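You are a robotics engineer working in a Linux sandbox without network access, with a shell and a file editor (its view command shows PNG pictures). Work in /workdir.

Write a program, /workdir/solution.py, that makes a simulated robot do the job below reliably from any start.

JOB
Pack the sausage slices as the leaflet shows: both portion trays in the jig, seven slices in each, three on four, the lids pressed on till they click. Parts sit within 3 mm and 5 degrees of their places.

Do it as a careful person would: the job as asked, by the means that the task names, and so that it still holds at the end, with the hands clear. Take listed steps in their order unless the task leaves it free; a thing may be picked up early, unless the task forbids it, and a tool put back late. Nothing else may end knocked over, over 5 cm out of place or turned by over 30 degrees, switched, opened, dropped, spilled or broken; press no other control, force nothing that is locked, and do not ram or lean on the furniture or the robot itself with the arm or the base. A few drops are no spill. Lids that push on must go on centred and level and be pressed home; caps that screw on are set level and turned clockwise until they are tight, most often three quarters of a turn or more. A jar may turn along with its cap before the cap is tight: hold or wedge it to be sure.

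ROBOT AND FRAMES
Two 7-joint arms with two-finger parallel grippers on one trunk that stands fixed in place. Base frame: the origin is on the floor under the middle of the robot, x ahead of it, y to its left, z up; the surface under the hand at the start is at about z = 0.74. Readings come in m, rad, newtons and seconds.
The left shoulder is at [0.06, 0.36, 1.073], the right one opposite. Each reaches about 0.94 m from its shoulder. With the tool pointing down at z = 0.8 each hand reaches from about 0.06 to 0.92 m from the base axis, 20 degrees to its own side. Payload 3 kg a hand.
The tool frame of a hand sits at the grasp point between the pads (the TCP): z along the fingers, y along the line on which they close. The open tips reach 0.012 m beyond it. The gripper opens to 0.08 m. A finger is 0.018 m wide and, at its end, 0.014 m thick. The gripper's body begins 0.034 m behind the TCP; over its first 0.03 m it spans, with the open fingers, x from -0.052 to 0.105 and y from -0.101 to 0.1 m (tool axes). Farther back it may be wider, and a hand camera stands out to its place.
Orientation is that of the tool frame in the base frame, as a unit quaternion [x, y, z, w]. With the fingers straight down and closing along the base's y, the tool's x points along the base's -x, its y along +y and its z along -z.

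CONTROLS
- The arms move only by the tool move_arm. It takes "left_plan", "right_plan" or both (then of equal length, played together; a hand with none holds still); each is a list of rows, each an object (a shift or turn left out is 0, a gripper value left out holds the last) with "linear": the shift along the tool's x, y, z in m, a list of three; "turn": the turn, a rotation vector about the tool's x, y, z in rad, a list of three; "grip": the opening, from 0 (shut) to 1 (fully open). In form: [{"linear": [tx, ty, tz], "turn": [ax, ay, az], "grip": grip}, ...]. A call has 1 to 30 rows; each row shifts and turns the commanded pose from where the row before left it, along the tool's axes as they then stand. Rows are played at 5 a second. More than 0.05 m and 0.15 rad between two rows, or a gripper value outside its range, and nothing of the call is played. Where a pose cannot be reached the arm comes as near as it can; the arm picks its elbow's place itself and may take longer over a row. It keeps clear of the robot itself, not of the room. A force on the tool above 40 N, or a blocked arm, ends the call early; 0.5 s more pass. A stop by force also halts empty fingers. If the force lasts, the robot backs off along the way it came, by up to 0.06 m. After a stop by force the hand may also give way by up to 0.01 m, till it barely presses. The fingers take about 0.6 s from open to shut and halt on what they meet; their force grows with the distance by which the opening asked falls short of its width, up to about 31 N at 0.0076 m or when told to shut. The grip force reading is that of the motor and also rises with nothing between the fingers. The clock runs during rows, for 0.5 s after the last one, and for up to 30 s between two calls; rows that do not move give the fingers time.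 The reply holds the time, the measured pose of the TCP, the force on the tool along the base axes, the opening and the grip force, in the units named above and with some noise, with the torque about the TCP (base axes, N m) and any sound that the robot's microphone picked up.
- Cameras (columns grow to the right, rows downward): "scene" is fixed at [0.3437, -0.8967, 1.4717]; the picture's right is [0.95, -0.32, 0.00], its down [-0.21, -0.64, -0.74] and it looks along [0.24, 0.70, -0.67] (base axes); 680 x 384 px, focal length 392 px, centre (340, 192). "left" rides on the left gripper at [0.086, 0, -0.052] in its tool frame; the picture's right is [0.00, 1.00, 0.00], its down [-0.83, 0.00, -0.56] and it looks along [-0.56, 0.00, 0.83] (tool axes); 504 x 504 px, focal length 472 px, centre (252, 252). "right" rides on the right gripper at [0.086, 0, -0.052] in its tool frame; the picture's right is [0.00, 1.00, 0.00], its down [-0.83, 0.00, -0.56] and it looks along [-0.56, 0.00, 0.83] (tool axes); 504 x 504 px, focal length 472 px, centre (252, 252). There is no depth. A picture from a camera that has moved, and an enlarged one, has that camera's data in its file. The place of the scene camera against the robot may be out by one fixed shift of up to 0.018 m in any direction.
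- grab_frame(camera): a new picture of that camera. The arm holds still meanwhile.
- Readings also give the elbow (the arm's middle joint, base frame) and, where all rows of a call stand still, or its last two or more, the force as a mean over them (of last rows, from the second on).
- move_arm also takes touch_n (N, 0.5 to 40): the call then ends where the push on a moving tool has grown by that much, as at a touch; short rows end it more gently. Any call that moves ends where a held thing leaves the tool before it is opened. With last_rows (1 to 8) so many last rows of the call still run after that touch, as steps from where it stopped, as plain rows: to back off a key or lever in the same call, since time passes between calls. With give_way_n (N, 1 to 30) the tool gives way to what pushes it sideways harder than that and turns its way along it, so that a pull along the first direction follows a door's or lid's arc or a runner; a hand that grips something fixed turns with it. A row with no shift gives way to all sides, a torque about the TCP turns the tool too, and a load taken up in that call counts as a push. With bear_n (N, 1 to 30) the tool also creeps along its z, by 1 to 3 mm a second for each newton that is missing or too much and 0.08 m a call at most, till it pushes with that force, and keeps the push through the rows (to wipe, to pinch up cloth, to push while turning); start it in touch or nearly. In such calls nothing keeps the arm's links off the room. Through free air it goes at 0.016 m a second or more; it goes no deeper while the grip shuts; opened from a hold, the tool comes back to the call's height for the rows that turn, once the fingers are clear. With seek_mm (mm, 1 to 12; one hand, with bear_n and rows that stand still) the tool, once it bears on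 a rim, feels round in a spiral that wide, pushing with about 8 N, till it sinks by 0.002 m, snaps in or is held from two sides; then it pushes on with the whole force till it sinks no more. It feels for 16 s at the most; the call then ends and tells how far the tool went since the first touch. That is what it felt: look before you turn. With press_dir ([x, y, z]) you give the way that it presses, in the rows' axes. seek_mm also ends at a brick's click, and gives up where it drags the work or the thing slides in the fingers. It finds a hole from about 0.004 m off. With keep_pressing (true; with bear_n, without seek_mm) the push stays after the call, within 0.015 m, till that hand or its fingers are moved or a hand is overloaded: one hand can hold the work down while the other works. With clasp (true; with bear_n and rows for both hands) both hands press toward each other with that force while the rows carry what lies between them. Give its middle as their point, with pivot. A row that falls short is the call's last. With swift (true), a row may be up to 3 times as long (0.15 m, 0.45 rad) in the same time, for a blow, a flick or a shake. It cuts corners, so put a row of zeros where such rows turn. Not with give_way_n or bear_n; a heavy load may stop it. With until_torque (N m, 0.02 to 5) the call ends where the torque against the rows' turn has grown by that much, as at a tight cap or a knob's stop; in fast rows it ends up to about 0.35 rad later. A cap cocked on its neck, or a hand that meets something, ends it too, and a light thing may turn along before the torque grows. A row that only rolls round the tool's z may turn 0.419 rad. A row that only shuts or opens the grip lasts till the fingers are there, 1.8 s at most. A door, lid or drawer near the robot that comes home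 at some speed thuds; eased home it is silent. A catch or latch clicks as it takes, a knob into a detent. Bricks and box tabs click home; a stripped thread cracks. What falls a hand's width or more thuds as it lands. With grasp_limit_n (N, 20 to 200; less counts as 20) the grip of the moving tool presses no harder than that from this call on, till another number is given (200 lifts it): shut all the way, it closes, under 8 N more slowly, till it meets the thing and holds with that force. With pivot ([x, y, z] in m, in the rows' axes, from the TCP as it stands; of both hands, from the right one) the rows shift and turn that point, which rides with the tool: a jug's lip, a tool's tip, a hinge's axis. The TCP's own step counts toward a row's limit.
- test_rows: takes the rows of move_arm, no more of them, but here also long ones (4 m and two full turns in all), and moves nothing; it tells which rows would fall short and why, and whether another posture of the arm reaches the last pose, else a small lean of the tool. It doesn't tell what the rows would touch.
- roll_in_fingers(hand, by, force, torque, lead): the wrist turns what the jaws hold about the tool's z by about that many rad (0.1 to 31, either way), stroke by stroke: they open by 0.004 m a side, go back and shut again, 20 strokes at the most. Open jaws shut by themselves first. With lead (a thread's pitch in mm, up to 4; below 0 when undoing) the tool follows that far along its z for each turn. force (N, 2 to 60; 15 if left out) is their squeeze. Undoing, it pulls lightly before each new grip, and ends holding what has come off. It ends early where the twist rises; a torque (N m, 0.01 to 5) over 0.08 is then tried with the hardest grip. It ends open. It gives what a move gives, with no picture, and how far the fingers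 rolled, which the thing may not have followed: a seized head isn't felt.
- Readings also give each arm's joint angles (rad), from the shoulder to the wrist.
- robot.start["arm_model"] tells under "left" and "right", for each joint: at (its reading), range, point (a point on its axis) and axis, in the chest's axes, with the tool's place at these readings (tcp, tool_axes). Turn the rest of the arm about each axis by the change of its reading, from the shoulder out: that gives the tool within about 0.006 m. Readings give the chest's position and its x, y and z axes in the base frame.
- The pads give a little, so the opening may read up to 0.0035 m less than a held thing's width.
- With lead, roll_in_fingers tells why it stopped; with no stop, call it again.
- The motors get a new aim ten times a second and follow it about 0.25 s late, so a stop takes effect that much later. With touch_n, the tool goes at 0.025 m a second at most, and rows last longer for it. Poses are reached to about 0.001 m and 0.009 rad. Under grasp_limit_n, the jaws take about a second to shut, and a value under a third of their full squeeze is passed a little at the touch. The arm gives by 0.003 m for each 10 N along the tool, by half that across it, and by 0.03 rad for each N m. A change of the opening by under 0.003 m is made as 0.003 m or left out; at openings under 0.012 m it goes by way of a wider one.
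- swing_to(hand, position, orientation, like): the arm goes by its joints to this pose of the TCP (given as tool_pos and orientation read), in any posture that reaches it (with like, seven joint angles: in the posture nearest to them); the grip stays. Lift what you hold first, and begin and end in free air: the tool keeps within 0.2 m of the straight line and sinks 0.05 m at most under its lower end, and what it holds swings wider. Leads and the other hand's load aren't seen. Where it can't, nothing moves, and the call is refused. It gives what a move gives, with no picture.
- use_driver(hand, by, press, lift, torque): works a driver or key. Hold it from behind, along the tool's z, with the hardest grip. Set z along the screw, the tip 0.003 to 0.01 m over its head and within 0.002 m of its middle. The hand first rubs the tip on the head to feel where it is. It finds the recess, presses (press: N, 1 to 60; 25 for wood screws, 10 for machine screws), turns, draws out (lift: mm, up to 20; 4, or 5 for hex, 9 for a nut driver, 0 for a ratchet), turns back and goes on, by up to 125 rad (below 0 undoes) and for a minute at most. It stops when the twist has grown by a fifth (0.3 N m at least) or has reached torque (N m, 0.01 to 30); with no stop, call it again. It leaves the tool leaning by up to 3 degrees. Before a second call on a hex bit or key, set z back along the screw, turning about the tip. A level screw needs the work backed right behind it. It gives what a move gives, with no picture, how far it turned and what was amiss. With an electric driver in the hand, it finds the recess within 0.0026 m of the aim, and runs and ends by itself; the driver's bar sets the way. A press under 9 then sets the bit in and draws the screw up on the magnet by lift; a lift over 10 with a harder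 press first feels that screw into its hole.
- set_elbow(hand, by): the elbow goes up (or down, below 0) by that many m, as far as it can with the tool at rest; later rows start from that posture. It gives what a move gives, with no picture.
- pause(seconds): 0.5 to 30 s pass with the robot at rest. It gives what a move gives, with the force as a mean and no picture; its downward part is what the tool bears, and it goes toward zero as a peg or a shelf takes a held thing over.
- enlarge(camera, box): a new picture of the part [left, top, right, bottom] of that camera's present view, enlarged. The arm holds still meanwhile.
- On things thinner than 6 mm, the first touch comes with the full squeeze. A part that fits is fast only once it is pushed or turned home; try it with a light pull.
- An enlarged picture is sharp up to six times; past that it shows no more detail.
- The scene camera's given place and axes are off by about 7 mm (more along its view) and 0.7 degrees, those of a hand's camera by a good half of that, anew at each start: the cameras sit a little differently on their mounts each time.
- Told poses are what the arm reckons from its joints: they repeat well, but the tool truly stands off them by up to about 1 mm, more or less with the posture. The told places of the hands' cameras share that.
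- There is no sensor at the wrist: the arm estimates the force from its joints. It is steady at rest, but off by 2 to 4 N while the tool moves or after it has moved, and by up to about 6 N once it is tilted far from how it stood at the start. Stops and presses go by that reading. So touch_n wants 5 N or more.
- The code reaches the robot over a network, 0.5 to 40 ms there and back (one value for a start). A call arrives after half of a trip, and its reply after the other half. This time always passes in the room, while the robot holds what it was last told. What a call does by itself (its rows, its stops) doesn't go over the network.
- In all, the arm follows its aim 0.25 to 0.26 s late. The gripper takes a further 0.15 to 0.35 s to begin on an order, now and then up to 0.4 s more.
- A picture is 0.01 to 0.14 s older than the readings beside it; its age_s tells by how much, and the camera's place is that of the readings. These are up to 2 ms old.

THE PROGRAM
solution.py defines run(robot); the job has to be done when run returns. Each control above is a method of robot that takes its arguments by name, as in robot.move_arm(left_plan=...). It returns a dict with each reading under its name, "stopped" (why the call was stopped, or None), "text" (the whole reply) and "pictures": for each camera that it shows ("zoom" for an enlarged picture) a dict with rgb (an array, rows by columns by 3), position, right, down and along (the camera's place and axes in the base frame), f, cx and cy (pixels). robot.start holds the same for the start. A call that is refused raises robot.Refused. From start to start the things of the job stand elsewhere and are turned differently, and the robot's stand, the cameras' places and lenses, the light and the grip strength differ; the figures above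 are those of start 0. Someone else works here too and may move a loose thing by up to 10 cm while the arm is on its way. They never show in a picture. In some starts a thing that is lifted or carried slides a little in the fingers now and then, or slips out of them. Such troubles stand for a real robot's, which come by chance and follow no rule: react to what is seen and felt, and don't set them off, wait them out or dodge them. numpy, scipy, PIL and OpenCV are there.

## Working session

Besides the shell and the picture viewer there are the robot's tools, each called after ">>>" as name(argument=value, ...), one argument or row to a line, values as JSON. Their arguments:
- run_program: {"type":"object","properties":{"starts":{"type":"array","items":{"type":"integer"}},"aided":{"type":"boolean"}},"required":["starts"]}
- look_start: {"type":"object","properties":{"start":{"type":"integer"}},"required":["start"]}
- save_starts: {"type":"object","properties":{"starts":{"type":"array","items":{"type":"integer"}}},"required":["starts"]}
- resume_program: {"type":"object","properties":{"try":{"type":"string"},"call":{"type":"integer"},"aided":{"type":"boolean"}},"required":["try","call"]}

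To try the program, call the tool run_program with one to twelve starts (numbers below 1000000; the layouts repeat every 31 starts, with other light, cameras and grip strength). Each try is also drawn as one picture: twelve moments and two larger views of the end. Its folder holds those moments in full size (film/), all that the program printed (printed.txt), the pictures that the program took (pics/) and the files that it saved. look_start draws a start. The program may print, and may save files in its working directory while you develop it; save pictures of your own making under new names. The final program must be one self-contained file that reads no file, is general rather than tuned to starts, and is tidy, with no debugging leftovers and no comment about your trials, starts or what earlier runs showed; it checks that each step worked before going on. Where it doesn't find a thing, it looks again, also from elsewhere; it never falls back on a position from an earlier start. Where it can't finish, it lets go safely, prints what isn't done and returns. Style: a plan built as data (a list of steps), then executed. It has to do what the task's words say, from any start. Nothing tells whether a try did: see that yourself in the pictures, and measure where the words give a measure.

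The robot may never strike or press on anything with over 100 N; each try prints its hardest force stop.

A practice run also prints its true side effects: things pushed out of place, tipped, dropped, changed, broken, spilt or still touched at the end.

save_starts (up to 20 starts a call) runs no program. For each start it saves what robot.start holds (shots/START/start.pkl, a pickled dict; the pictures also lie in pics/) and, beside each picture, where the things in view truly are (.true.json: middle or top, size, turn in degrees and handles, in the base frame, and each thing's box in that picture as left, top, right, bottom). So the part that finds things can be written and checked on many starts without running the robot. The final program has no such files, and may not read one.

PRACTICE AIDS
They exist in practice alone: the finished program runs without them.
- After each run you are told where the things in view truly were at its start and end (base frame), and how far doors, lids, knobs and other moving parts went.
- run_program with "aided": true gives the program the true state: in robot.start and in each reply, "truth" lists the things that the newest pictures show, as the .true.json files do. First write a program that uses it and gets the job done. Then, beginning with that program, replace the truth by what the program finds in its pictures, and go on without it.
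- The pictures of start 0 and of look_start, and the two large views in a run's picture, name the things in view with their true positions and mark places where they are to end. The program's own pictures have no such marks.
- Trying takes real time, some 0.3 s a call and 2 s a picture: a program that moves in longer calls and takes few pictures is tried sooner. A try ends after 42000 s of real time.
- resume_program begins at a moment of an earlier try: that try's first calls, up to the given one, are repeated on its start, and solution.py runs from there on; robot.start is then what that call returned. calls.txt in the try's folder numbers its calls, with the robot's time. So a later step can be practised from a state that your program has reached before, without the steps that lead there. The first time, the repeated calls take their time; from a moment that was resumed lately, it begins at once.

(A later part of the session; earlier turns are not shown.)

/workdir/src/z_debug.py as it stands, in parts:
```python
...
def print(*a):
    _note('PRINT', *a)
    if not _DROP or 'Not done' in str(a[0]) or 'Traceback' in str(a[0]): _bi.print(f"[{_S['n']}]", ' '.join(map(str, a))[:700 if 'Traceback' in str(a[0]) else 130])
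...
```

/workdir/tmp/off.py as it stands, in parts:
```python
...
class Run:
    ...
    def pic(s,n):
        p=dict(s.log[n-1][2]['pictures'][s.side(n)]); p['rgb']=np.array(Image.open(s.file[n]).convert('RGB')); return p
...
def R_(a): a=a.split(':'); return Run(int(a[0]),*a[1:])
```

```bash
cd /workdir && cat src/e_job.py src/z_debug.py; cat tmp/off.py tmp/notes.py tmp/tp.py tmp/ed.py
```

```text
# ---------------------------------------------------------------- the job

# layer is 0 or 1; index counts slices from the middle of the tray.
Step = namedtuple("Step", "action side layer index", defaults=(None, None, None))
SIDES = ("right", "left")
LAYERS = [(-1.5, 1.5, -0.5, 0.5), (-1, 1, 0)]
PLAN = (
    [Step("calibrate", side) for side in SIDES]
    + [Step("survey")]
    + [Step("load_tray", side) for side in SIDES]
    + [Step("lay_slice", side, layer, index) for layer in (0, 1) for side in SIDES for index in LAYERS[layer]]
    + [Step(action, side) for side in SIDES for action in ("set_lid", "press_lid")]
    + [Step("stand_clear")]
)
MOST_TROUBLES = 8           # for one step


def misfit(pose, goal):
    """How far a pose is from its goal, as a share of what the job allows."""
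    return max(pose.distance(goal) / 0.003, abs(wrap(pose.yaw - goal.yaw, np.pi)) / np.radians(5))


class Packer(Handler):
    """Carries out the steps of the plan, and puts right what goes wrong between them."""

    def __init__(self, robot):
        super().__init__(robot)
        self.done = {}          # for each finished step, the thing that it packed or None
        self.seats = {side: Pose([0, SIGN[side] * POCKET_Y, 0]) for side in SIDES}     # the trays in the jig's frame
        self.unchecked = set()  # the sides whose packs were touched since the last look into them

    def pending(self):
        return [step for step in PLAN if step not in self.done]

    def pack(self, side):
        return {step: thing for step, thing in self.done.items() if thing and step.side == side}

    def loose(self, shape):
        return [thing for thing in self.things
                if thing.shape is shape and not thing.astray and thing not in self.done.values()]

    def place(self, arm, step):
        """Where the thing of a step belongs, as this arm finds it."""
        if step.action == "load_tray":
            return arm.jig @ Pose([0, SIGN[step.side] * POCKET_Y, 0])
        if step.action == "lay_slice":
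            inside = Pose.of([step.index * PITCH, 0, PLATE + (step.layer + 0.5) * SLICE_THICKNESS], -np.pi / 2)
        else:
            inside = Pose([0, 0, LID_HOME])
        return arm.jig @ self.seats[step.side] @ inside

    def servers(self, side):
        """The arms that reach all of a pack, the readier first."""
        return [arm for arm in self.arms_by_readiness() if arm.side == side or all(
            arm.stretch(arm.jig @ self.seats[side] @ Pose([x, 0, 0.02])) < arm.STRETCH for x in (-0.06, 0.06))]

    def fetch(self, shape, plans):
        """Take the loose thing with the cheapest of the plans (cost, grasp, goal); returns that goal."""
        def cheapest(things, arms):
            options = [plan for thing in things for grasp in self.grasps(thing, arms) for plan in plans(grasp)]
            if not options:
                for thing in things[:1]:
                    thing.astray = True
                raise Trouble(f"there is no way to take a {shape.name}")
            return min(options, key=lambda plan: plan[0])[1:]

        grasp, _ = cheapest(self.loose(shape), self.arms.values())
        arm, thing = grasp.arm, grasp.thing
        if shape is SLICE:
            self.hover(grasp)
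        result = measure([arm.look() if shape is SLICE else self.look_at(arm, thing.pose.p, 0.25)],
                         shape, thing.pose, 0.01)
        if result.good(0.5, 0.6):
            thing.pose = result.pose
            grasp, goal = cheapest([thing], [arm])
            self.hover(grasp)
            result = result if shape is SLICE else measure([arm.look()], shape, thing.pose, 0.004)
            if result.good(0.1, 0.5) and result.pose.distance(thing.pose) < 0.007:
                self.take(grasp)
                return goal
        thing.astray = True
        raise Trouble(f"a {shape.name} is no longer where it was seen")

    def fetch_for(self, shape, step):
        """Take a tray or a lid, which may go in either way round; returns its goal."""
        def plans(grasp):
            arm, thing = grasp.arm, grasp.thing
            for goal in self.place(arm, step).both_ways():
                put = goal @ thing.pose.inverse() @ grasp.aim
                if arm.reaches(put) and put.tilt > -0.15:
                    yield (grasp.cost + 5 * thing.pose.distance(goal) + 0.3 * abs(arm.turn(grasp.aim, put))
                           + put.lean - 10 * (thing.rescues > 0)), grasp, goal

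        return self.fetch(shape, plans)

    # The steps.

    def calibrate(self, step):
        """Find the jig and its height with one arm, and how that arm's camera sits on its mount."""
        arm, sign = self.arms[step.side], SIGN[step.side]
        jig = next((thing.pose for thing in self.things if thing.shape is JIG), None)
        if jig is None:
            fits = (result for view in self.lookouts(arm) for result in search(view, JIG, self.table + PLATE, 4, 0.01))
            jig = next((Pose.of(result.pose.p, wrap(result.pose.yaw, np.pi)) for result in fits), None)
        if jig is None:
            raise Trouble("the jig wasn't found")
        probe = jig @ Pose([0, sign * POCKET_Y, TIP])
        self.travel(arm, probe.shifted(z=0.035), NARROW_OPENING)
        if not arm.feel(probe.shifted(z=-0.02), step=0.002):
            raise Trouble("the jig's plate wasn't felt")
        jig = jig.at(arm.hand.z - TIP)
        self.table = jig.z - PLATE
        views = []
        for yaw, tilt, distance in JIG_VIEWS:
            point = jig.apply([0, sign * (0.09 if distance < 0.28 else 0.01), 0])
            aim = arm.viewing(point, distance, -sign * np.radians(yaw), tilt)
            if arm.reaches(aim):
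                self.travel(arm, aim, FULL_OPENING)
                views.append(arm.look())
                for post in JIG_POSTS:
                    views[-1].hide(jig.apply(post))
        result = fit(views, JIG, jig, [0.02, 0.02, 0, 0, 0, 0.05], 0.016, arm.mount)
        if len(views) < 4 or not result.good(0.25, 0.75):
            arm.mount[:] = 0
            raise Trouble(f"the {arm.side} camera couldn't be calibrated")
        arm.jig = result.pose
        self.things = [Thing(JIG, result.pose)]

    def survey(self, _):
        """Find the trays, slices, lids and steel sheets. What isn't seen counts as astray and is looked for next."""
        views = [view for arm in self.arms_by_readiness() for view in self.lookouts(arm)]
        for shape, count in ((TRAY, 2), (SLICE, 14), (LID, 2)):
            z = self.table + RESTING_HEIGHT[shape.name]
            fits = distinct([result for view in views for result in search(view, shape, z, count + 1)])[:count]
            self.things += [Thing(shape, result.pose) for result in fits]
            self.things += [Thing(shape, self.things[0].pose, astray=True) for _ in range(count - len(fits))]
        self.spots = sorted((thing.pose for thing in self.loose(SLICE)), key=lambda pose: pose.p[1])
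        for row in (self.spots[:7], self.spots[-7:]) if len(self.spots) >= 7 else ():
            x, y, _ = np.array([spot.p for spot in row]).T
            guess = Pose.of([x.mean(), y.mean(), self.table], -np.polyfit(y, x, 1)[0])
            self.things.append(Thing(SHEET, measure(views, SHEET, guess, 0.014).pose))
        self.spots += [tray.pose.at(self.table + SLICE_THICKNESS / 2) for tray in self.loose(TRAY)]

    def load_tray(self, step):
        goal = self.fetch_for(TRAY, step)
        arm, put = self.load.arm, goal @ self.load.hold.inverse()
        self.carry(put)
        arm.settle(put.at(arm.hand.z))
        arm.feel(put.shifted(z=0.016))
        arm.feel(put.shifted(z=-0.004), step=0.002)
        tray = self.release(0.02)
        probe = self.place(arm, step) @ Pose([PITCH / 2, 0, PLATE + TIP])
        if not arm.reaches(probe):
            probe = probe.both_ways()[1]
        self.travel(arm, probe.shifted(z=0.05), NARROW_OPENING)
        arm.feel(probe.shifted(z=0.016))
        if not arm.feel(probe.shifted(z=-0.003), step=0.002) or arm.hand.z > probe.z + 0.0018:
            raise Trouble("the tray doesn't sit on the jig's plate")
        tray.astray = False
        self.unchecked.add(step.side)
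        return tray

    def lay_slice(self, step):
        def plans(grasp):
            arm, goal = grasp.arm, self.place(grasp.arm, step)
            hold = grasp.aim.inverse() @ grasp.thing.pose
            if (arm in self.servers(step.side) and hold.lean < 0.02 and abs(hold.p[0]) < 0.003
                    and abs(arm.wrist_turn(goal @ hold.inverse())) < arm.WRIST_SWING - 0.2):
                yield grasp.cost, grasp, goal
            else:
                yield grasp.cost + 3, grasp, None

        for _ in range(4):
            goal = self.fetch(SLICE, plans)
            if goal is not None:
                break
            self.set_down(self.servers(step.side))
        else:
            raise Trouble("no slice could be taken upright")
        arm, floor = self.load.arm, goal.z - (step.layer + 0.5) * SLICE_THICKNESS
        at_end = abs(step.index) > 1
        if at_end:
            goal = goal @ Pose([0, -np.sign(step.index) * 0.01525, 0])
        # The tips stay over the slices that lie beside the place.
        tips = floor + (0.0075 if at_end else 0.022 if step.index == 0 else 0.0125 if step.layer else 0.0118)
        self.carry((goal @ self.load.hold.inverse()).levelled())
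        arm.lower((goal @ self.measure_load().inverse()).levelled().at(tips + TIP), 0.003)
        self.unchecked.add(step.side)
        thing = self.release(0.039)
        if at_end:
            self.push_to_end(arm, step, floor)
        thing.astray = False
        return thing

    def push_to_end(self, arm, step, floor):
        """A finger doesn't fit between an end slice and the wall, so the slice is pushed the last of the way."""
        tray = arm.jig @ self.seats[step.side]
        start = Pose.of([*tray.p[:2], floor + 0.0065 + TIP], arm.hand.yaw)
        arm.rise(floor + 0.028 + TIP)
        arm.move(start.at(arm.hand.z), opening=NARROW_OPENING)
        arm.lower(start, 0.002)
        way = abs(step.index) * PITCH + 0.0005 - SLICE_WIDTH / 2 - FINGER - arm.reading("gripper_width") / 2
        outward = np.sign(step.index) * tray.R[:, 0]
        arm.feel(start.shifted(*way * outward), 12)
        arm.move(start.shifted(*(way - 0.004) * outward).shifted(z=0.002))

    def set_lid(self, step):
        goal = self.fetch_for(LID, step)
        arm = self.load.arm
        self.carry(goal @ self.load.hold.inverse())
        put = goal @ self.measure_load().inverse()
        arm.settle(put.at(arm.hand.z))
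        arm.feel(put.shifted(z=0.01))
        arm.feel(put, 6, 0.002)
        lid = self.release()
        result = fit([self.look_at(arm, goal.p, 0.19)], LID, goal.shifted(z=0.003), [0.005] * 3 + [0.05] * 3, 0.008)
        lid.pose = result.pose
        if not result.good(0.6, 0.6) or misfit(lid.pose, goal) > 1 or lid.pose.z > goal.z + 0.009:
            raise Trouble("the lid doesn't lie centred on its tray")
        lid.astray = False
        return lid

    def press_lid(self, step):
        """Press with the finger tips, a little harder each time, till the lid clicks; then centre the pack."""
        arm, lid = self.servers(step.side)[0], self.done[Step("set_lid", step.side)]
        home = self.place(arm, step)
        if not any(self.press(arm, home @ Pose([x, 0, TIP])) for x in (0, -0.045, 0.045)):
            self.lose(Step("set_lid", step.side), "the lid didn't click")
        goal = self.place(arm, Step("load_tray", step.side)).at(home.z)
        for _ in range(3):
            result = measure([self.look_at(arm, goal.p, 0.19)], LID, goal, 0.005)
            lid.pose = result.pose
            if not result.good(0.6, 0.6) or misfit(lid.pose, goal) < 0.45:
                break
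            self.shift(lid, goal)

    def press(self, arm, aim):
        """Whether pressing at an aim made the lid click, or found it home."""
        aim = min(filter(arm.reaches, aim.both_ways()), key=lambda way: abs(arm.turn(arm.hand, way)), default=aim)
        self.travel(arm, aim.shifted(z=0.025), NARROW_OPENING)
        arm.settle(aim.shifted(z=0.025))
        arm.feel(aim.shifted(z=-0.003), 6, 0.002)
        clicked = False
        for _ in range(20):
            clicked = "snap" in arm.reply["text"] or "click" in arm.reply["text"]
            if clicked or arm.reading("contact_force")[2] > 31:
                break
            arm.play(arm.rows(arm.hand.shifted(z=-0.001), 0.01) + [{}, {}])
        depth = aim.z - arm.hand.z
        arm.move(aim.shifted(z=0.025), 0.01)
        return clicked or depth > 0

    def stand_clear(self, _):
        for arm in self.arms.values():
            self.park(arm)

    # Between the steps.

    def put_right(self):
        """Deal with a thing left in the hand, with things astray and with packs that were touched."""
        if self.load:
            self.load.arm.wait()
            if self.load.arm.holding:
                self.set_down(self.arms.values())
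            else:
                self.release()
        for thing in self.things:
            for _ in range(5):
                if thing.astray:
                    self.rescue(thing)
            if thing.astray:
                raise Trouble(f"a {thing.shape.name} couldn't be got free")
        for side in sorted(self.unchecked):
            self.check_pack(side)
            self.unchecked.remove(side)

    def lose(self, step, why):
        self.done.pop(step).astray = True
        raise Trouble(why)

    def rescue(self, thing):
        """Find a thing that fell or was moved. A slice goes back on a sheet; if it is hemmed in, it is first dragged."""
        thing.rescues += 1
        self.locate(thing)
        self.unchecked |= {side for side in SIDES if self.pack(side) and Step("set_lid", side) not in self.done
                           and thing.pose.distance(self.pack(side)[Step("load_tray", side)].pose) < 0.2}
        if thing.shape is not SLICE:
            thing.astray = False
            return
        grasp = min(self.grasps(thing, self.arms.values()), key=lambda grasp: grasp.cost, default=None)
        gaps = [step for step in self.pending() if step.action == "lay_slice"
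                and coincide(thing.pose, self.place(self.arms["right"], step))]
        if grasp and thing.rescues % 3:
            self.hover(grasp)
            self.take(grasp)
            self.set_down(self.arms.values())
        elif gaps:
            self.done[gaps[0]], thing.astray = thing, False
        else:
            self.drag(thing, self.room_for(thing))

    def check_pack(self, side):
        """Look down into an open pack, and nudge the tray and the slices till they are well within their bounds."""
        nudges, pack = Counter(), self.pack(side)
        while pack:
            arm = self.servers(side)[0]
            view = self.look_at(arm, (arm.jig @ self.seats[side]).apply([0, 0, 0.02]), 0.215)
            off = [step for step in pack if self.measure_packed(arm, view, step) > 0.5 and nudges[step] < 3]
            if not off:
                break
            step, thing = off[0], pack[off[0]]
            nudges[step] += 1
            if thing.shape is TRAY:
                self.shift(thing, self.place(arm, step))
            else:
                self.drag(thing, self.place(arm, step) @ thing.pose.inverse())
        for step in nudges:
            if pack[step].shape is SLICE and misfit(pack[step].pose, self.place(arm, step)) > 1:
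                self.lose(step, "a slice won't stay in its place")

    def measure_packed(self, arm, view, step):
        """Measure the thing that a step packed; returns its misfit."""
        thing, goal = self.done[step], self.place(arm, step)
        if thing.shape is TRAY:
            result = measure([view], TRAY, goal, 0.005)
            if result.good(0.5, 0.6):
                self.seats[step.side] = arm.jig.inverse() @ result.pose
            elif len(self.pack(step.side)) == 1:
                self.lose(step, "the tray isn't seen in its pocket")
            thing.pose = arm.jig @ self.seats[step.side]
            return misfit(thing.pose, goal) if result.good(0.5, 0.6) else 0.0
        if step.layer == 0 and any(step._replace(layer=1, index=step.index + half) in self.done for half in (-0.5, 0.5)):
            thing.pose = goal
            return 0.0
        result = best_fit([view], SLICE, [goal, goal @ Pose([0, 0.005, 0]), goal @ Pose([0, -0.005, 0])],
                          [0.006, 0.006, 0, 0, 0, 0.1], 0.005)
        if not result.good(0.5, 0.45):
            self.lose(step, "a slice isn't seen in its place")
        thing.pose = result.pose
        return misfit(thing.pose, goal)

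    def give_up(self):
        """Lay down what is held, right where it is, and take the hands away."""
        try:
            if self.load:
                arm = self.load.arm
                arm.feel(arm.hand.at(self.table + TIP))
                self.release()
            self.stand_clear(None)
        except Trouble as trouble:
            print(trouble)


def run(robot):
    packer = Packer(robot)
    troubles = Counter()
    while packer.pending():
        try:
            packer.put_right()
            step = packer.pending()[0]
            packer.done[step] = getattr(packer, step.action)(step)
        except Trouble as trouble:
            step = packer.pending()[0]
            print(f"{describe(step)}: {trouble}")
            troubles[step] += 1
            if troubles[step] > MOST_TROUBLES:
                packer.give_up()
                print("Not done:", "; ".join(map(describe, packer.pending())))
                return


def describe(step):
    return " ".join(str(part) for part in step if part is not None)


# ================================================================ development logging
import pickle as _pk, time as _time, traceback as _tb, builtins as _bi
np.set_printoptions(precision=4, suppress=True, linewidth=170)
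_LOG = []; _OUT = []; _S = dict(truth=[], n=0, pic=0, quiet=0, packer=None, drops=0); _STRAYS = []
_DROP = {}
def _note(*a): _OUT.append(f"[{_S['n']:4d}] " + ' '.join(str(x) for x in a))
def print(*a):
    _note('PRINT', *a)
    if not _DROP or 'Not done' in str(a[0]) or 'Traceback' in str(a[0]): _bi.print(f"[{_S['n']}]", ' '.join(map(str, a))[:700 if 'Traceback' in str(a[0]) else 130])
def _r(v, k=1000, d=1): return np.round(np.array(v, float) * k, d).tolist()
def _ang(p): return _r([p.yaw, p.tilt, p.roll], 57.3, 0)
def _true(name, p):
    T = [t for t in _S['truth'] or [] if name in t['name'] and (name != 'tray' or 'lid' not in t['name']) and 'sheet' not in t['name']]
    return min(T, key=lambda t: np.linalg.norm(np.array(t['centre']) - p), default=None)
def _err(shape, pose):
    mid = pose.apply([0, 0, dict(tray=0.016, lid=-0.011).get(shape.name, 0)])
    t = _true(shape.name, mid)
    if t is None: return ''
    c = np.array(t['centre'])
    if np.linalg.norm(c - mid) > 0.06: return 'no truth'
    dy = np.degrees(np.arctan2(pose.R[1, 0], pose.R[0, 0])) - t['yaw'] - (0 if shape.name == 'slice' else 90)
    return f"ERR {_r(mid - c)} {wrap(dy, 360 if shape.name == 'slice' else 180):.1f} tilt {np.degrees(pose.lean):.0f}/{t['tilt']}"
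class _Proxy:
    def __init__(s, r):
        s.r = r; s.start = r.start; s.Refused = r.Refused; _S['truth'] = r.start.get('truth')
        s.rng = np.random.default_rng(int(abs(r.start['right_tool_pos'][0]) * 1e5) + _DROP.get('seed', 0))
    def __getattr__(s, name):
        def call(**k):
            _S['n'] += 1
            P = _S['packer']; dropped = False
            h = 'left' if 'left_plan' in k else 'right'
            if name == 'move_arm' and P and P.load and _S.get('carrying') and len(k[h + '_plan']) > 3 and 'touch_n' not in k:
                rows = k[h + '_plan']; t = P.load.thing; far = len(rows) > 7
                if getattr(t, 'drops', 0) < _DROP.get('each', 1) and s.rng.random() < _DROP.get(t.shape.name, 0) * (1 if far else 0.1):
                    i = int(s.rng.integers(int(_DROP.get('late', 0) * len(rows)), len(rows) - 1)); t.drops = getattr(t, 'drops', 0) + 1
                    rows = [dict(w) for w in rows[:i + 2]]; rows[max(i - 1, 0)]['grip'] = (P.load.arm.reading('gripper_width') + 0.014) / FULL_OPENING
                    k = {h + '_plan': rows}; dropped = True
            r = getattr(s.r, name)(**k)
            if dropped: r = dict(r, stopped='TEST DROP left the tool'); _S['drops'] += 1
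            if r.get('truth') is not None: _S['truth'] = r['truth']
            rec = dict(r)
            if r.get('pictures'):
                _S['pic'] = _S['n']
                rec['pictures'] = {c: {a: b for a, b in p.items() if a != 'rgb'} for c, p in r['pictures'].items()}
            _LOG.append((name, k, rec))
            if name == 'move_arm':
                extra = [l for l in r['text'].split('\n') if not l.startswith(('time_s', 'left', 'right', 'chest', 'truth', 'stopped'))]
                if extra or r['stopped']: _note('   ', h, 'STOP' if r['stopped'] else '', (r['stopped'] or '')[:150], extra or '', _r(r[h + '_tool_pos']), r[h + '_contact_force'], r[h + '_gripper_width'])
            return r
        return call
def _wrap_method(cls, name, after=None, before=None):
    f = getattr(cls, name)
    def g(self, *a, **k):
        if before: before(self, *a)
        elif after is None: _note(name, *[describe(x)[len(x.action):] if isinstance(x, Step) else x.shape.name if isinstance(x, Thing) else getattr(x, 'side', x) for x in a if isinstance(x, (str, Step, Arm, Thing))])
        r = f(self, *a, **k)
        if after: after(self, r, *a)
        return r
    setattr(cls, name, g)
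def _logged(name, loud):
    f = globals()[name]
    def g(*a, **k):
        _S['quiet'] += 1
        try: r = f(*a, **k)
        finally: _S['quiet'] -= 1
        if loud and not _S['quiet']:
            guess = a[2][0] if isinstance(a[2], list) else a[2]
            _note(f"    {name} {a[1].name} moved {_r(r.pose.p - guess.p)} {wrap(r.pose.yaw - guess.yaw) * 57.3:.1f} seen {r.seen:.2f} sup {r.support:.2f}", _err(a[1], r.pose))
        return r
    globals()[name] = g
for _n in ('fit', 'best_fit', 'measure'): _logged(_n, True)
for _n in ('search', 'find_stray'): _logged(_n, False)
_fs = find_stray
def find_stray(views, shape, z, known):
    t = _time.time(); r = _fs(views, shape, z, known)
    _STRAYS.append(dict(n=_S['n'], shape=shape.name, z=z, known=[(p.p, p.R) for p in known], found=r and (r.p, r.R)))
    _note(f"    stray {shape.name} {_time.time() - t:.0f}s", *(['NONE'] if r is None else [_r(r.p, d=0), _ang(r), _err(shape, r)]))
    return r
for _n in ('calibrate', 'survey', 'load_tray', 'lay_slice', 'set_lid', 'press_lid', 'set_down', 'rescue', 'check_pack', 'give_up'): _wrap_method(Packer, _n)
_wrap_method(Packer, '__init__', lambda s, r, *a: _S.update(packer=s))
_wrap_method(Packer, 'calibrate', lambda s, r, st: _note('    mount', _r(s.arms[st.side].mount), 'jig', _r(s.arms[st.side].jig.p), round(s.arms[st.side].jig.yaw, 4)))
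_wrap_method(Packer, 'survey', lambda s, r, *a: _note('    found', dict(Counter(t.shape.name for t in s.things if not t.astray))))
_wrap_method(Packer, 'pinch', lambda s, r, g: _note('    pinch', g.arm.reading('gripper_width'), g.arm.reading('finger_force')),
             lambda s, g: _note('    grasp', g.arm.side, _r(g.aim.p, d=0), _ang(g.aim), 'open', g.opening, 'hold', _r((g.aim.inverse() @ g.thing.pose).p, d=0)))
_wrap_method(Packer, 'drag', None, lambda s, t, m: _note('    DRAG', _r(t.pose.p, d=0), _r((m @ t.pose).p - t.pose.p), round(m.yaw * 57.3, 1)))
_wrap_method(Packer, 'shift', None, lambda s, t, g: _note('    SHIFT', t.shape.name, _r(g.p - t.pose.p)))
_carry = Packer.carry
def _c(self, aim):
    _S['carrying'] = True
    try: return _carry(self, aim)
    finally: _S['carrying'] = False
Packer.carry = _c
_run = run
def run(robot):
    t = _time.time()
    try: _run(_Proxy(robot))
    except Exception:
        print(_tb.format_exc()[-700:] + 'Traceback')
    finally:
        _note('real', round(_time.time() - t), 's', 'drops', _S['drops'])
        open('notes.txt', 'w').write('\n'.join(_OUT) + '\n')
        _pk.dump(({k: v for k, v in robot.start.items() if k != 'pictures'}, _LOG), open('log.pkl', 'wb'))
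        _pk.dump(_STRAYS, open('strays.pkl', 'wb'))
import sys,pickle,json,time,glob
from PIL import Image
exec(open('/workdir/pack.py').read())
np.set_printoptions(precision=4,suppress=True,linewidth=170)
class Run:
    def __init__(s,n,st='*'):
        s.dir=glob.glob(f'/workdir/runs/{n:03d}_start{st}')[0]; s.start,s.log=pickle.load(open(s.dir+'/log.pkl','rb'))
        files=sorted(glob.glob(s.dir+'/pics/*.png'),key=lambda f:int(f.split('/')[-1].split('_')[0]))[3:]
        s.file=dict(zip([i+1 for i,(nm,k,r) in enumerate(s.log) if r.get('pictures')],files))
        s.notes=open(s.dir+'/notes.txt').read().split('\n'); s.mount={}; s.jig={}
        side=None
        for l in s.notes:
            w=l[7:].split()
            if w[:1]==['calibrate']: side=w[1]
            if w[:1]==['mount']:
                s.mount[side]=np.array(eval(l[l.index('mount')+5:l.index('jig')]))/1000
                s.jig[side]=Pose.of(np.array(eval(l[l.index("jig")+3:l.rindex("]")+1]))/1000,float(w[-1]))
    def side(s,n): return s.log[n-1][1]['camera']
    def pic(s,n):
        p=dict(s.log[n-1][2]['pictures'][s.side(n)]); p['rgb']=np.array(Image.open(s.file[n]).convert('RGB')); return p
    def truth(s,n): return s.log[n-1][2].get('truth') or []
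    def arm(s,n,mount=None):
        side=s.side(n); run=s
        class R:
            start=next((r for nm,k,r in s.log[n-1::-1] if nm=='move_arm'),s.start)
            def grab_frame(self,camera): return {'pictures':{camera:run.pic(n)}}
        a=Arm(R(),side); a.mount=(s.mount.get(side,np.zeros(6)) if mount is None else mount).copy(); a.jig=s.jig.get(side); return a
    def view(s,n,mount=None): return s.arm(n,mount).look()
def tpose(t):
    n=t['name']; dz=0.011 if 'lid' in n else -0.016 if 'tray' in n else 0
    return Pose.of(np.array(t["centre"])+[0,0,dz],np.radians(t['yaw']+(0 if 'slice' in n else 90)))
def tshape(t): n=t['name']; return LID if 'lid' in n else TRAY if 'tray' in n else SLICE if 'slice' in n else None
def draw(v,items=(),scale=1,gain=1,reach=0.0015):
    im=np.clip(v.rgb*gain*(0.6+0.4*v.clear[...,None]),0,255).astype('u1'); im=cv2.resize(im,None,fx=scale,fy=scale,interpolation=cv2.INTER_CUBIC)
    for sh,pose in items:
        P,N=silhouette(v,pose.apply(sh.outline)); off,found,seen,span,sc=edges(v,sh,P,N,reach)
        for p,o,f,se,n,k in zip(v.project(P),off,found,seen,N,sc):
            ok=f and abs(o)<max(1.8,0.0008*k)
            cv2.circle(im,tuple(np.rint((p+0.5)*scale-0.5).astype(int).tolist()),1,(0,255,0) if ok else (255,255,0) if se else (0,0,255),-1)
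    return im
def tile(ims,n,out='/workdir/tmp/a.png',labels=None):
    H=max(i.shape[0] for i in ims);W=max(i.shape[1] for i in ims)
    C=np.zeros((-(-len(ims)//n)*H,n*W,3),np.uint8)
    for k,i in enumerate(ims):
        i=np.ascontiguousarray(i)
        if labels: cv2.putText(i,str(labels[k]),(4,14),0,0.45,(255,255,0),1)
        C[k//n*H:k//n*H+i.shape[0],k%n*W:k%n*W+i.shape[1]]=i
    Image.fromarray(C).save(out)
def show(f): return f"{np.round(f.pose.p*1000,1)} {np.degrees(f.pose.yaw):.1f} seen {f.seen:.2f} sup {f.support:.2f}"

def R_(a): a=a.split(':'); return Run(int(a[0]),*a[1:])
import sys,glob,re
a=sys.argv[1].split(':')+['*']; d=glob.glob(f'/workdir/runs/{int(a[0]):03d}_start{a[1]}')[0]
lo,hi=(int(sys.argv[2]),int(sys.argv[3])) if len(sys.argv)>2 else (0,9999)
L=[l for l in open(d+'/notes.txt').read().split('\n') if l.startswith('[') and lo<=int(l[1:5])<=hi]
for i,l in enumerate(L):
    if len(sys.argv)<5 and ('check_pack' in l or ('best_fit slice' in l and i+1<len(L) and 'best_fit slice' in L[i+1] and L[i+1][:6]==l[:6])): continue
    l=re.sub(r'stopped in row \d+ \(\w+ hand\): ','',l); l=re.sub(r'the force on the tool changed by as much as was asked[^\[]*','touch ',l); l=re.sub(r'; the commanded pose[^\[]*',' ',l)
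    l=re.sub(r' +',' ',l).replace(', ',',').replace('-0.0','0').replace('.0,',',').replace('.0]',']')
    print(l[:170])
from off import *
r=R_(sys.argv[1]); sc=float(sys.argv[3]); ns=[int(a) for a in sys.argv[4:]]
tile([cv2.resize(r.pic(n)['rgb'],None,fx=sc,fy=sc,interpolation=cv2.INTER_AREA) for n in ns],int(sys.argv[2]),labels=ns)
def sub(f,a,b):
    f='/workdir/src/'+f; s=open(f).read(); assert s.count(a)==1,(f,s.count(a),a); open(f,'w').write(s.replace(a,b))
```

```bash
cd /workdir/tmp && python3 notes.py 12:0 0 600 | grep -E "measure slice|fit slice|lay_slice|grasp" | head -120; ls ../runs
```

```text
[ 83] grasp right [484,-288,766] [-168,0,0] open 0.028 hold [0,55,-26]
[ 106] grasp right [582,107,766] [10,0,0] open 0.028 hold [0,56,-26]
[ 122] lay_slice right 0 -1.5
[ 124] measure slice moved [2.1,-0.2,0] 0.3 seen 1.00 sup 0.98 ERR [0.4,-0.8,0.3] -0.4 tilt 0/0
[ 125] grasp right [767,-267,758] [-178,0,0] open 0.046 hold [0,0,-9]
[ 131] fit slice moved [0.3,0.8,0] -0.1 seen 0.31 sup 0.95 ERR [-0.4,-0.4,0.3] -0.5 tilt 0/0
[ 142] best_fit slice moved [0.1,-0.2,0] 0.7 seen 1.00 sup 0.90 ERR [-0.5,-0.4,0.4] -1.0 tilt 0/0
[ 144] grasp right [580,-210,770] [0,0,0] open 0.028 hold [0,55,-26]
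[ 152] best_fit slice moved [0,-0.6,0] 1.3 seen 1.00 sup 0.95 ERR [0,-1.3,0.4] -0.4 tilt 0/0
[ 152] lay_slice right 0 1.5
[ 154] measure slice moved [2.5,-0.9,0] 0.3 seen 1.00 sup 0.98 ERR [0.4,-0.6,0.3] -0.5 tilt 0/0
[ 155] grasp right [775,-389,758] [178,0,0] open 0.046 hold [0,0,-9]
[ 164] fit slice moved [0.1,1,0] -0.1 seen 0.30 sup 0.98 ERR [0.4,-1.2,0.8] -0.3 tilt 0/1
[ 175] best_fit slice moved [0.1,-1.3,0] 0 seen 1.00 sup 0.91 ERR [0,0.2,0.4] 0.1 tilt 0/0
[ 175] lay_slice right 0 -0.5
[ 177] measure slice moved [0.4,-0.4,0] 0.0 seen 1.00 sup 0.98 ERR [-1.3,-0.9,0.3] -0.6 tilt 0/0
[ 178] grasp right [776,-328,758] [1,0,0] open 0.046 hold [0,0,-9]
[ 184] fit slice moved [0,1.2,0] -0.3 seen 0.31 sup 0.95 ERR [0.4,0,-0.2] 0 tilt 0/0
[ 192] best_fit slice moved [-0.5,1.1,0] 0.2 seen 1.00 sup 0.95 ERR [0.4,0.4,0.4] -0.5 tilt 0/0
[ 192] lay_slice right 0 0.5
[ 194] measure slice moved [1.2,-1,0] -0.5 seen 1.00 sup 0.98 ERR [-0.4,-1.3,0.3] -0.3 tilt 0/0
[ 195] grasp right [763,-206,758] [6,0,0] open 0.046 hold [0,0,-9]
[ 202] fit slice moved [-0.1,0.6,0] 0.2 seen 0.33 sup 0.91 ERR [0.2,-0.1,-0.1] 0.1 tilt 0/0
[ 207] best_fit slice moved [0.5,0.5,0] 0.2 seen 1.00 sup 0.93 ERR [-0.2,-0.2,0.4] -0.6 tilt 0/0
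[ 207] lay_slice left 0 -1.5
[ 209] measure slice moved [1.1,-1.3,0] -0.3 seen 1.00 sup 0.98 ERR [-1.2,-1.2,0.3] -0.5 tilt 0/0
[ 210] grasp right [780,-450,758] [2,0,0] open 0.046 hold [0,0,-9]
[ 216] fit slice moved [0,1.3,0] -0.5 seen 0.31 sup 0.99 ERR [0.7,-0.1,0.1] -1.4 tilt 0/0
[ 227] best_fit slice moved [-0.2,-1.4,0] 2.7 seen 1.00 sup 0.93 ERR [-0.9,-0.6,0.4] -0.1 tilt 0/0
[ 234] best_fit slice moved [0.4,-0.5,0] 1.8 seen 1.00 sup 0.95 ERR [0.4,-1.2,0.4] 0 tilt 0/0
[ 234] lay_slice left 0 1.5
[ 237] measure slice moved [1.7,-0.3,0] 0.1 seen 1.00 sup 0.98 ERR [0.6,-0.6,0.3] -0.6 tilt 0/0
[ 238] grasp right [778,-511,758] [-176,0,0] open 0.039 hold [0,0,-9]
[ 244] fit slice moved [0.3,0.3,0] 0.1 seen 0.32 sup 0.97 ERR [-0.1,-0.9,0.3] 0.1 tilt 0/0
[ 254] best_fit slice moved [-0.5,0.5,0] -3.3 seen 1.00 sup 0.91 ERR [0.4,-0.1,0.4] -0.2 tilt 0/0
[ 256] grasp right [582,-57,770] [0,0,0] open 0.028 hold [0,55,-26]
[ 264] best_fit slice moved [-0.5,0.4,0] -3.3 seen 1.00 sup 0.88 ERR [0.6,-1.2,0.4] 0.0 tilt 0/0
[ 272] best_fit slice moved [-0.9,-0.3,0] -0.7 seen 1.00 sup 0.87 ERR [1.4,-0.9,0.4] -0.4 tilt 0/0
[ 272] lay_slice left 0 -0.5
[ 275] measure slice moved [1.4,0.2,0] 0.1 seen 1.00 sup 0.98 ERR [0.6,-0.7,0.3] -0.3 tilt 0/0
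[ 276] grasp right [765,-145,758] [-174,0,0] open 0.042 hold [0,0,-9]
[ 282] fit slice moved [-0.5,-2.1,0] 0.3 seen 0.34 sup 0.78 ERR [-0.2,-2.5,2.1] -0.3 tilt 0/0
[ 289] best_fit slice moved [0.8,1.2,0] -0.4 seen 1.00 sup 0.97 ERR [0.4,0.3,0.4] -0.2 tilt 0/0
[ 289] lay_slice left 0 0.5
[ 293] measure slice moved [-4.6,0.8,0] -179.9 seen 1.00 sup 0.87 ERR [-6,0.6,0.3] 179.6 tilt 0/0
[ 294] grasp left [760,276,758] [-4,0,0] open 0.046 hold [0,0,-9]
[ 301] fit slice moved [-0.8,-3.9,0] 0.1 seen 0.34 sup 0.83 ERR [-0.7,1,2.3] -179.8 tilt 0/1
[ 307] best_fit slice moved [0.4,2.8,0] -1.3 seen 1.00 sup 0.95 ERR [-0.1,1.9,0.3] 178.7 tilt 0/0
[ 314] best_fit slice moved [0.3,2.8,0] -1.5 seen 1.00 sup 0.89 ERR [0.2,2.2,0.3] 178.4 tilt 0/0
[ 321] best_fit slice moved [-0.6,0.9,0] -0.4 seen 1.00 sup 0.91 ERR [-0.7,2.2,0.3] 178.5 tilt 0/0
[ 321] lay_slice right 1 -1
[ 323] measure slice moved [0.2,0.6,0] 0.0 seen 1.00 sup 0.86 ERR [-0.7,0.2,0.3] -0.4 tilt 0/0
[ 324] grasp left [773,214,758] [3,0,0] open 0.046 hold [0,0,-9]
[ 330] fit slice moved [-1,-1.5,0] 0.0 seen 0.34 sup 0.60 ERR [-1.3,-0.5,0.5] -1.0 tilt 0/0
[ 336] best_fit slice moved [-1.2,-0.4,0] 0 seen 1.00 sup 0.91 ERR [-1.5,-1.4,-0.7] -0.2 tilt 0/0
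[ 336] lay_slice right 1 1
[ 338] measure slice moved [-4.6,-0.5,0] 179.9 seen 1.00 sup 0.85 ERR [-6,0,0.3] 179.4 tilt 0/0
[ 339] grasp left [767,153,758] [1,0,0] open 0.046 hold [0,0,-9]
[ 346] fit slice moved [-0.4,-6.7,0.1] 0.7 seen 0.30 sup 0.63 ERR [-0.5,-0.8,0.5] 180.0 tilt 0/1
[ 352] best_fit slice moved [-0.4,2.9,0] -2.3 seen 1.00 sup 0.81 ERR [-0.8,1.5,-0.7] 178.5 tilt 0/0
[ 359] best_fit slice moved [0.5,1.7,0] 0.6 seen 1.00 sup 0.84 ERR [-0.9,3.2,-0.7] 178.5 tilt 0/0
[ 366] best_fit slice moved [-0.8,-0.6,0] -0.2 seen 1.00 sup 0.85 ERR [-1.1,2,-0.7] 178.6 tilt 0/0
[ 366] lay_slice right 1 0
[ 369] measure slice moved [0.5,1,0] -0.3 seen 1.00 sup 0.86 ERR [-1.1,0.2,0.3] -1.5 tilt 0/0
[ 370] grasp left [770,92,758] [3,0,0] open 0.046 hold [0,0,-9]
[ 378] fit slice moved [-0.8,-0.4,0] 0.8 seen 0.36 sup 0.65 ERR [-1.1,1.1,-0.5] -0.3 tilt 0/0
[ 384] best_fit slice moved [-0.3,-2,0] -0.1 seen 1.00 sup 0.91 ERR [-1.2,-0.7,-0.7] -0.3 tilt 0/0
[ 391] best_fit slice moved [-1,0,0] -0.3 seen 1.00 sup 0.91 ERR [-1.2,-0.1,-0.7] -0.5 tilt 0/0
[ 391] lay_slice left 1 -1
[ 393] measure slice moved [1.6,0.5,0] 0.3 seen 1.00 sup 0.84 ERR [0.4,0.2,0.3] -0.6 tilt 0/0
[ 394] grasp left [775,31,759] [175,3,0] open 0.046 hold [0,0,-9]
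[ 407] measure slice moved [3.9,0.5,0] 179.8 seen 1.00 sup 0.92 ERR [4.8,-1,0.3] 179.1 tilt 0/0
[ 408] grasp left [769,275,758] [175,0,0] open 0.046 hold [0,0,-9]
[ 415] fit slice moved [-1,0.6,0] -0.8 seen 0.39 sup 0.32 ERR [-0.1,5.1,-0.1] 178.7 tilt 0/0
[ 415] PRINT lay_slice left 1 -1: the slice isn't seen where it should be in the fingers
[ 419] lay_slice left 1 -1
[ 422] measure slice moved [-4.4,1,0] -179.8 seen 1.00 sup 0.98 ERR [-0.1,0.2,0.3] -0.3 tilt 0/0
[ 423] grasp left [760,276,758] [-4,0,0] open 0.046 hold [0,0,-9]
[ 429] fit slice moved [-1,-0.8,0] 0.2 seen 0.35 sup 0.68 ERR [-0.6,-1.2,0.3] -0.8 tilt 1/1
[ 435] best_fit slice moved [-0.2,0.6,0] -0.2 seen 1.00 sup 0.89 ERR [-1.5,-1.5,-0.7] -0.2 tilt 0/0
[ 435] lay_slice left 1 1
[ 437] measure slice moved [0.6,0.6,0] 0.2 seen 1.00 sup 0.86 ERR [-0.8,0.2,0.3] -0.2 tilt 0/0
[ 438] grasp left [771,336,758] [-2,0,0] open 0.042 hold [0,0,-9]
[ 444] fit slice moved [0,-1.5,0] -0.4 seen 0.33 sup 0.53 ERR [-0.5,-0.8,-1.2] -1.2 tilt 0/0
[ 451] best_fit slice moved [-0.4,-1.1,0] 0.2 seen 1.00 sup 0.86 ERR [-0.8,-0.9,-0.7] -0.9 tilt 0/0
[ 451] lay_slice left 1 0
[ 453] measure slice moved [0.6,0,0] -0.2 seen 1.00 sup 0.96 ERR [-0.4,0.4,0.3] -0.5 tilt 0/0
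[ 454] grasp left [775,-30,760] [176,11,0] open 0.042 hold [2,0,-10]
[ 467] measure slice moved [-0.7,-0.4,0] 0.4 seen 1.00 sup 0.82 ERR [-0.1,0.1,0.3] -0.2 tilt 0/0
[ 468] grasp left [764,274,758] [176,0,0] open 0.046 hold [0,0,-9]
[ 476] fit slice moved [-1.3,-0.8,0] 0.1 seen 0.36 sup 0.65 ERR [-1.1,-0.9,0.3] -0.1 tilt 0/0
[ 484] best_fit slice moved [0.8,0.4,0] -0.9 seen 1.00 sup 0.92 ERR [-1,-1.7,-0.7] -1.0 tilt 0/0
[ 490] grasp right [540,-544,764] [26,0,0] open 0.062 hold [0,0,-2]
[ 525] grasp left [564,379,764] [172,0,0] open 0.062 hold [0,0,-2]
002_start1
003_start0
004_start0
005_start0
006_start0
007_start0
008_start1
009_start1
010_start0
010_start2
010_start3
010_start4
011_start0
012_start0
```

```bash
cd /workdir/tmp && cat t14.py; python3 tp.py 12:0 3 1 293 338 407
```

```text
from off import *
D=pickle.load(open('sl.pkl','rb'))
def ov(a,b,x,z,e,e2):
    t=np.linspace(0,2*np.pi,128,endpoint=False); c,s=np.cos(t),np.sin(t)
    return np.c_[x+a*np.sign(c)*abs(c)**e,b*np.sign(s)*abs(s)**e2,z+0*c]
def shape(q): return np.r_[ov(q[0],q[1],q[2],q[3],q[4],q[5]),ov(q[6],q[7],q[8],q[9],q[4],q[5])]
def res(P,d,pose):
    k,a,n,cp,cR,f,c,pp,pR,qp,qR,E,N,sc=d
    L=(pose.apply(P)-cp)@cR; px=f*L[:,:2]/L[:,2:]+c
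    return ((E*N).sum(1)-(N@px.T).max(1))/sc*1000
def solve(q,free):
    q=np.array(q); poses=[Pose(d[9],d[10]) for d in D]; steps=np.array([1e-4]*4+[.01,.01]+[1e-4]*4)
    for it in range(7):
        H=np.diag(1/(steps*15)**2+1e12*(1-np.array(free))); g=np.zeros(10); rr=[]
        for i,d in enumerate(D):
            P=shape(q); r0=res(P,d,poses[i]); w=1/(1+(r0/0.4)**2)
            Jp=np.array([(res(P,d,poses[i].nudged(np.eye(6)[j]*1e-4))-r0)/1e-4 for j in (0,1,5)]).T
            Js=np.array([(res(shape(q+np.eye(10)[j]*steps[j]),d,poses[i])-r0)/steps[j] for j in range(10)]).T
            e=(Pose(d[7],d[8]).inverse()@poses[i]); e=np.r_[e.p[:2],e.yaw]; W0=np.diag([1/.0008**2,1/.0008**2,1/.012**2])*1.0
            A=Jp.T@(w[:,None]*Jp)+W0; B=Jp.T@(w[:,None]*Js); b=Jp.T@(w*r0)+W0@e
            H+=Js.T@(w[:,None]*Js)-B.T@np.linalg.solve(A,B); g+=Js.T@(w*r0)-B.T@np.linalg.solve(A,b)
            s=-np.linalg.solve(A,b); poses[i]=poses[i].nudged(np.array([s[0],s[1],0,0,0,s[2]])); rr.append(np.median(abs(r0)))
        if it<6: q=q-np.linalg.solve(H,g)
    print(np.round(q*1000,1))
    for kind in ('spot','hand','insp','surv'):
        I=[i for i,d in enumerate(D) if d[0]==kind]; e=np.array([np.r_[(x:=Pose(D[i][7],D[i][8]).inverse()@poses[i]).p[:2]*1000,np.degrees(x.yaw)] for i in I])
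        print('  ',kind,len(I),'res',np.round(np.mean([rr[i] for i in I]),3),'err',e.mean(0).round(2),e.std(0).round(2))
q0=[.046,.0162,.0027,.0028,.85,.85,.046,.0162,-.0027,-.0028]
solve(q0,[0]*10); solve(q0,[1]*10)
```

View /workdir/tmp/a.png

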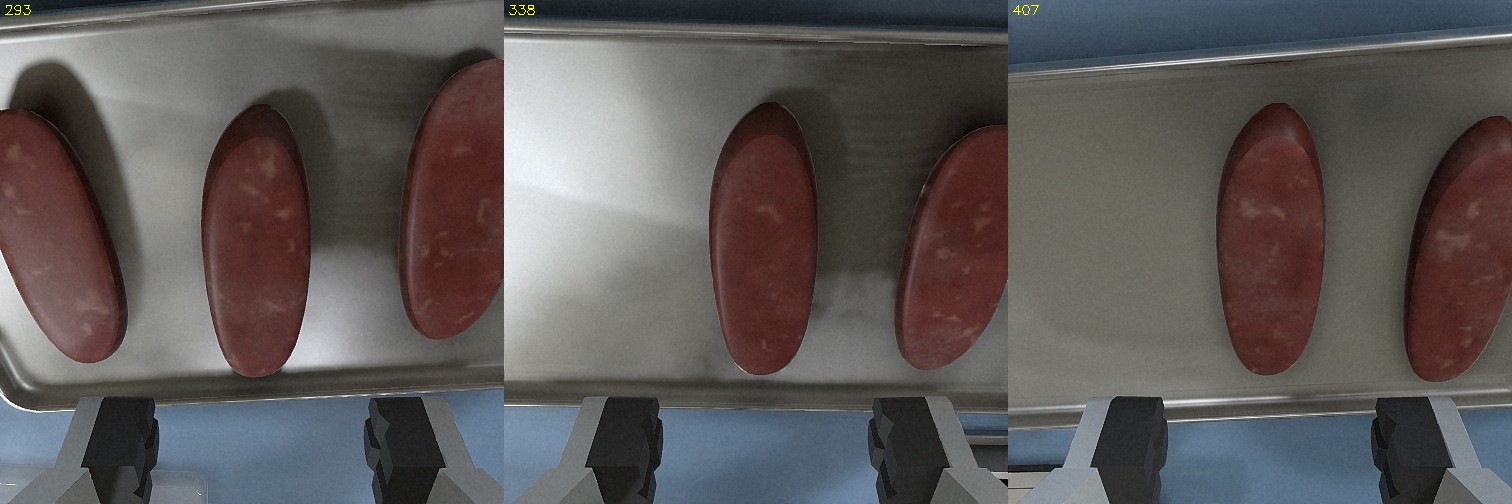

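```bash
cd /workdir/tmp && cat t13.py; python3 - <<'E'
from off import *
r=R_('12:0')
for n in (293,338,407):
    im=cv2.GaussianBlur(r.pic(n)['rgb'].astype('f4'),(0,0),1)
    print(n); print(np.rint(im[96:150:3,265]).astype(int).tolist())
E
```

```text
from off import *
from scipy.optimize import least_squares
import re
data=[]
for a in ('9','10:0','10:3','10:4'):
    r=R_(a)
    spots=[int(l[1:5]) for l in r.notes if 'spot slice' in l]
    hands=[int(l[1:5]) for i,l in enumerate(r.notes) if 'fit slice' in l and any('pinch' in x for x in r.notes[i-2:i])]
    insp=[int(l[1:5]) for l in r.notes if 'polish tray' in l][2:10:2]
    surv=[n for n in r.file if 48<n<78][::3]
    for kind,ns in (('spot',spots[::2]),('hand',hands[::2]),('insp',insp),('surv',surv)):
        for n in ns:
            v=r.view(n); arm=r.arm(n); T=[t for t in r.truth(n) if 'slice' in t['name'] and t['tilt']<2]
            T.sort(key=lambda t:np.linalg.norm(v.project(np.array(t['centre']))-252) if kind!='hand' else np.linalg.norm(arm.tool.p-t['centre']))
            for t in T[:1 if kind=='hand' else 2]:
                p=tpose(t); f=fit([v],SLICE,p,[.003,.003,0,0,0,.05],0.004)
                if f.seen<(0.25 if kind=='hand' else 0.6) or f.support<0.5: continue
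                P,N=outline(v,f.pose.apply(SLICE.points)); off,found,seen,span,sc=edges(v,SLICE,P,N,0.003)
                E=(v.project(P)+off[:,None]*N)[found]; v.rgb=v.clear=None; v.features={}
                data.append((kind,a,n,v,p,f.pose,E,N[found],sc[found])); v=r.view(n)
for d in data: d[3].rgb=d[3].clear=None; d[3].features={}
pickle.dump([(k,a,n,v.camera.p,v.camera.R,v.f,v.centre,p.p,p.R,q.p,q.R,E,N,sc) for k,a,n,v,p,q,E,N,sc in data],open('sl.pkl','wb')); print(len(data))
293
[[64, 61, 57], [52, 47, 42], [48, 41, 38], [32, 20, 18], [36, 23, 19], [35, 20, 17], [38, 23, 20], [39, 24, 22], [39, 24, 21], [44, 29, 26], [45, 28, 26], [44, 28, 23], [45, 29, 24], [50, 29, 25], [65, 38, 35], [69, 40, 36], [75, 44, 39], [78, 46, 41]]
338
[[56, 53, 49], [48, 43, 40], [35, 27, 23], [31, 16, 12], [31, 17, 14], [32, 18, 14], [36, 20, 17], [38, 20, 18], [37, 21, 17], [41, 23, 20], [45, 24, 20], [48, 25, 22], [51, 28, 23], [62, 33, 30], [71, 37, 32], [73, 39, 33], [75, 39, 34], [75, 40, 35]]
407
[[67, 65, 61], [65, 64, 58], [58, 49, 44], [47, 21, 18], [49, 21, 18], [52, 22, 21], [54, 26, 23], [55, 28, 25], [55, 30, 27], [58, 34, 31], [61, 38, 36], [67, 43, 43], [71, 48, 46], [80, 50, 50], [90, 54, 54], [89, 53, 51], [88, 51, 49], [85, 46, 44]]
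```

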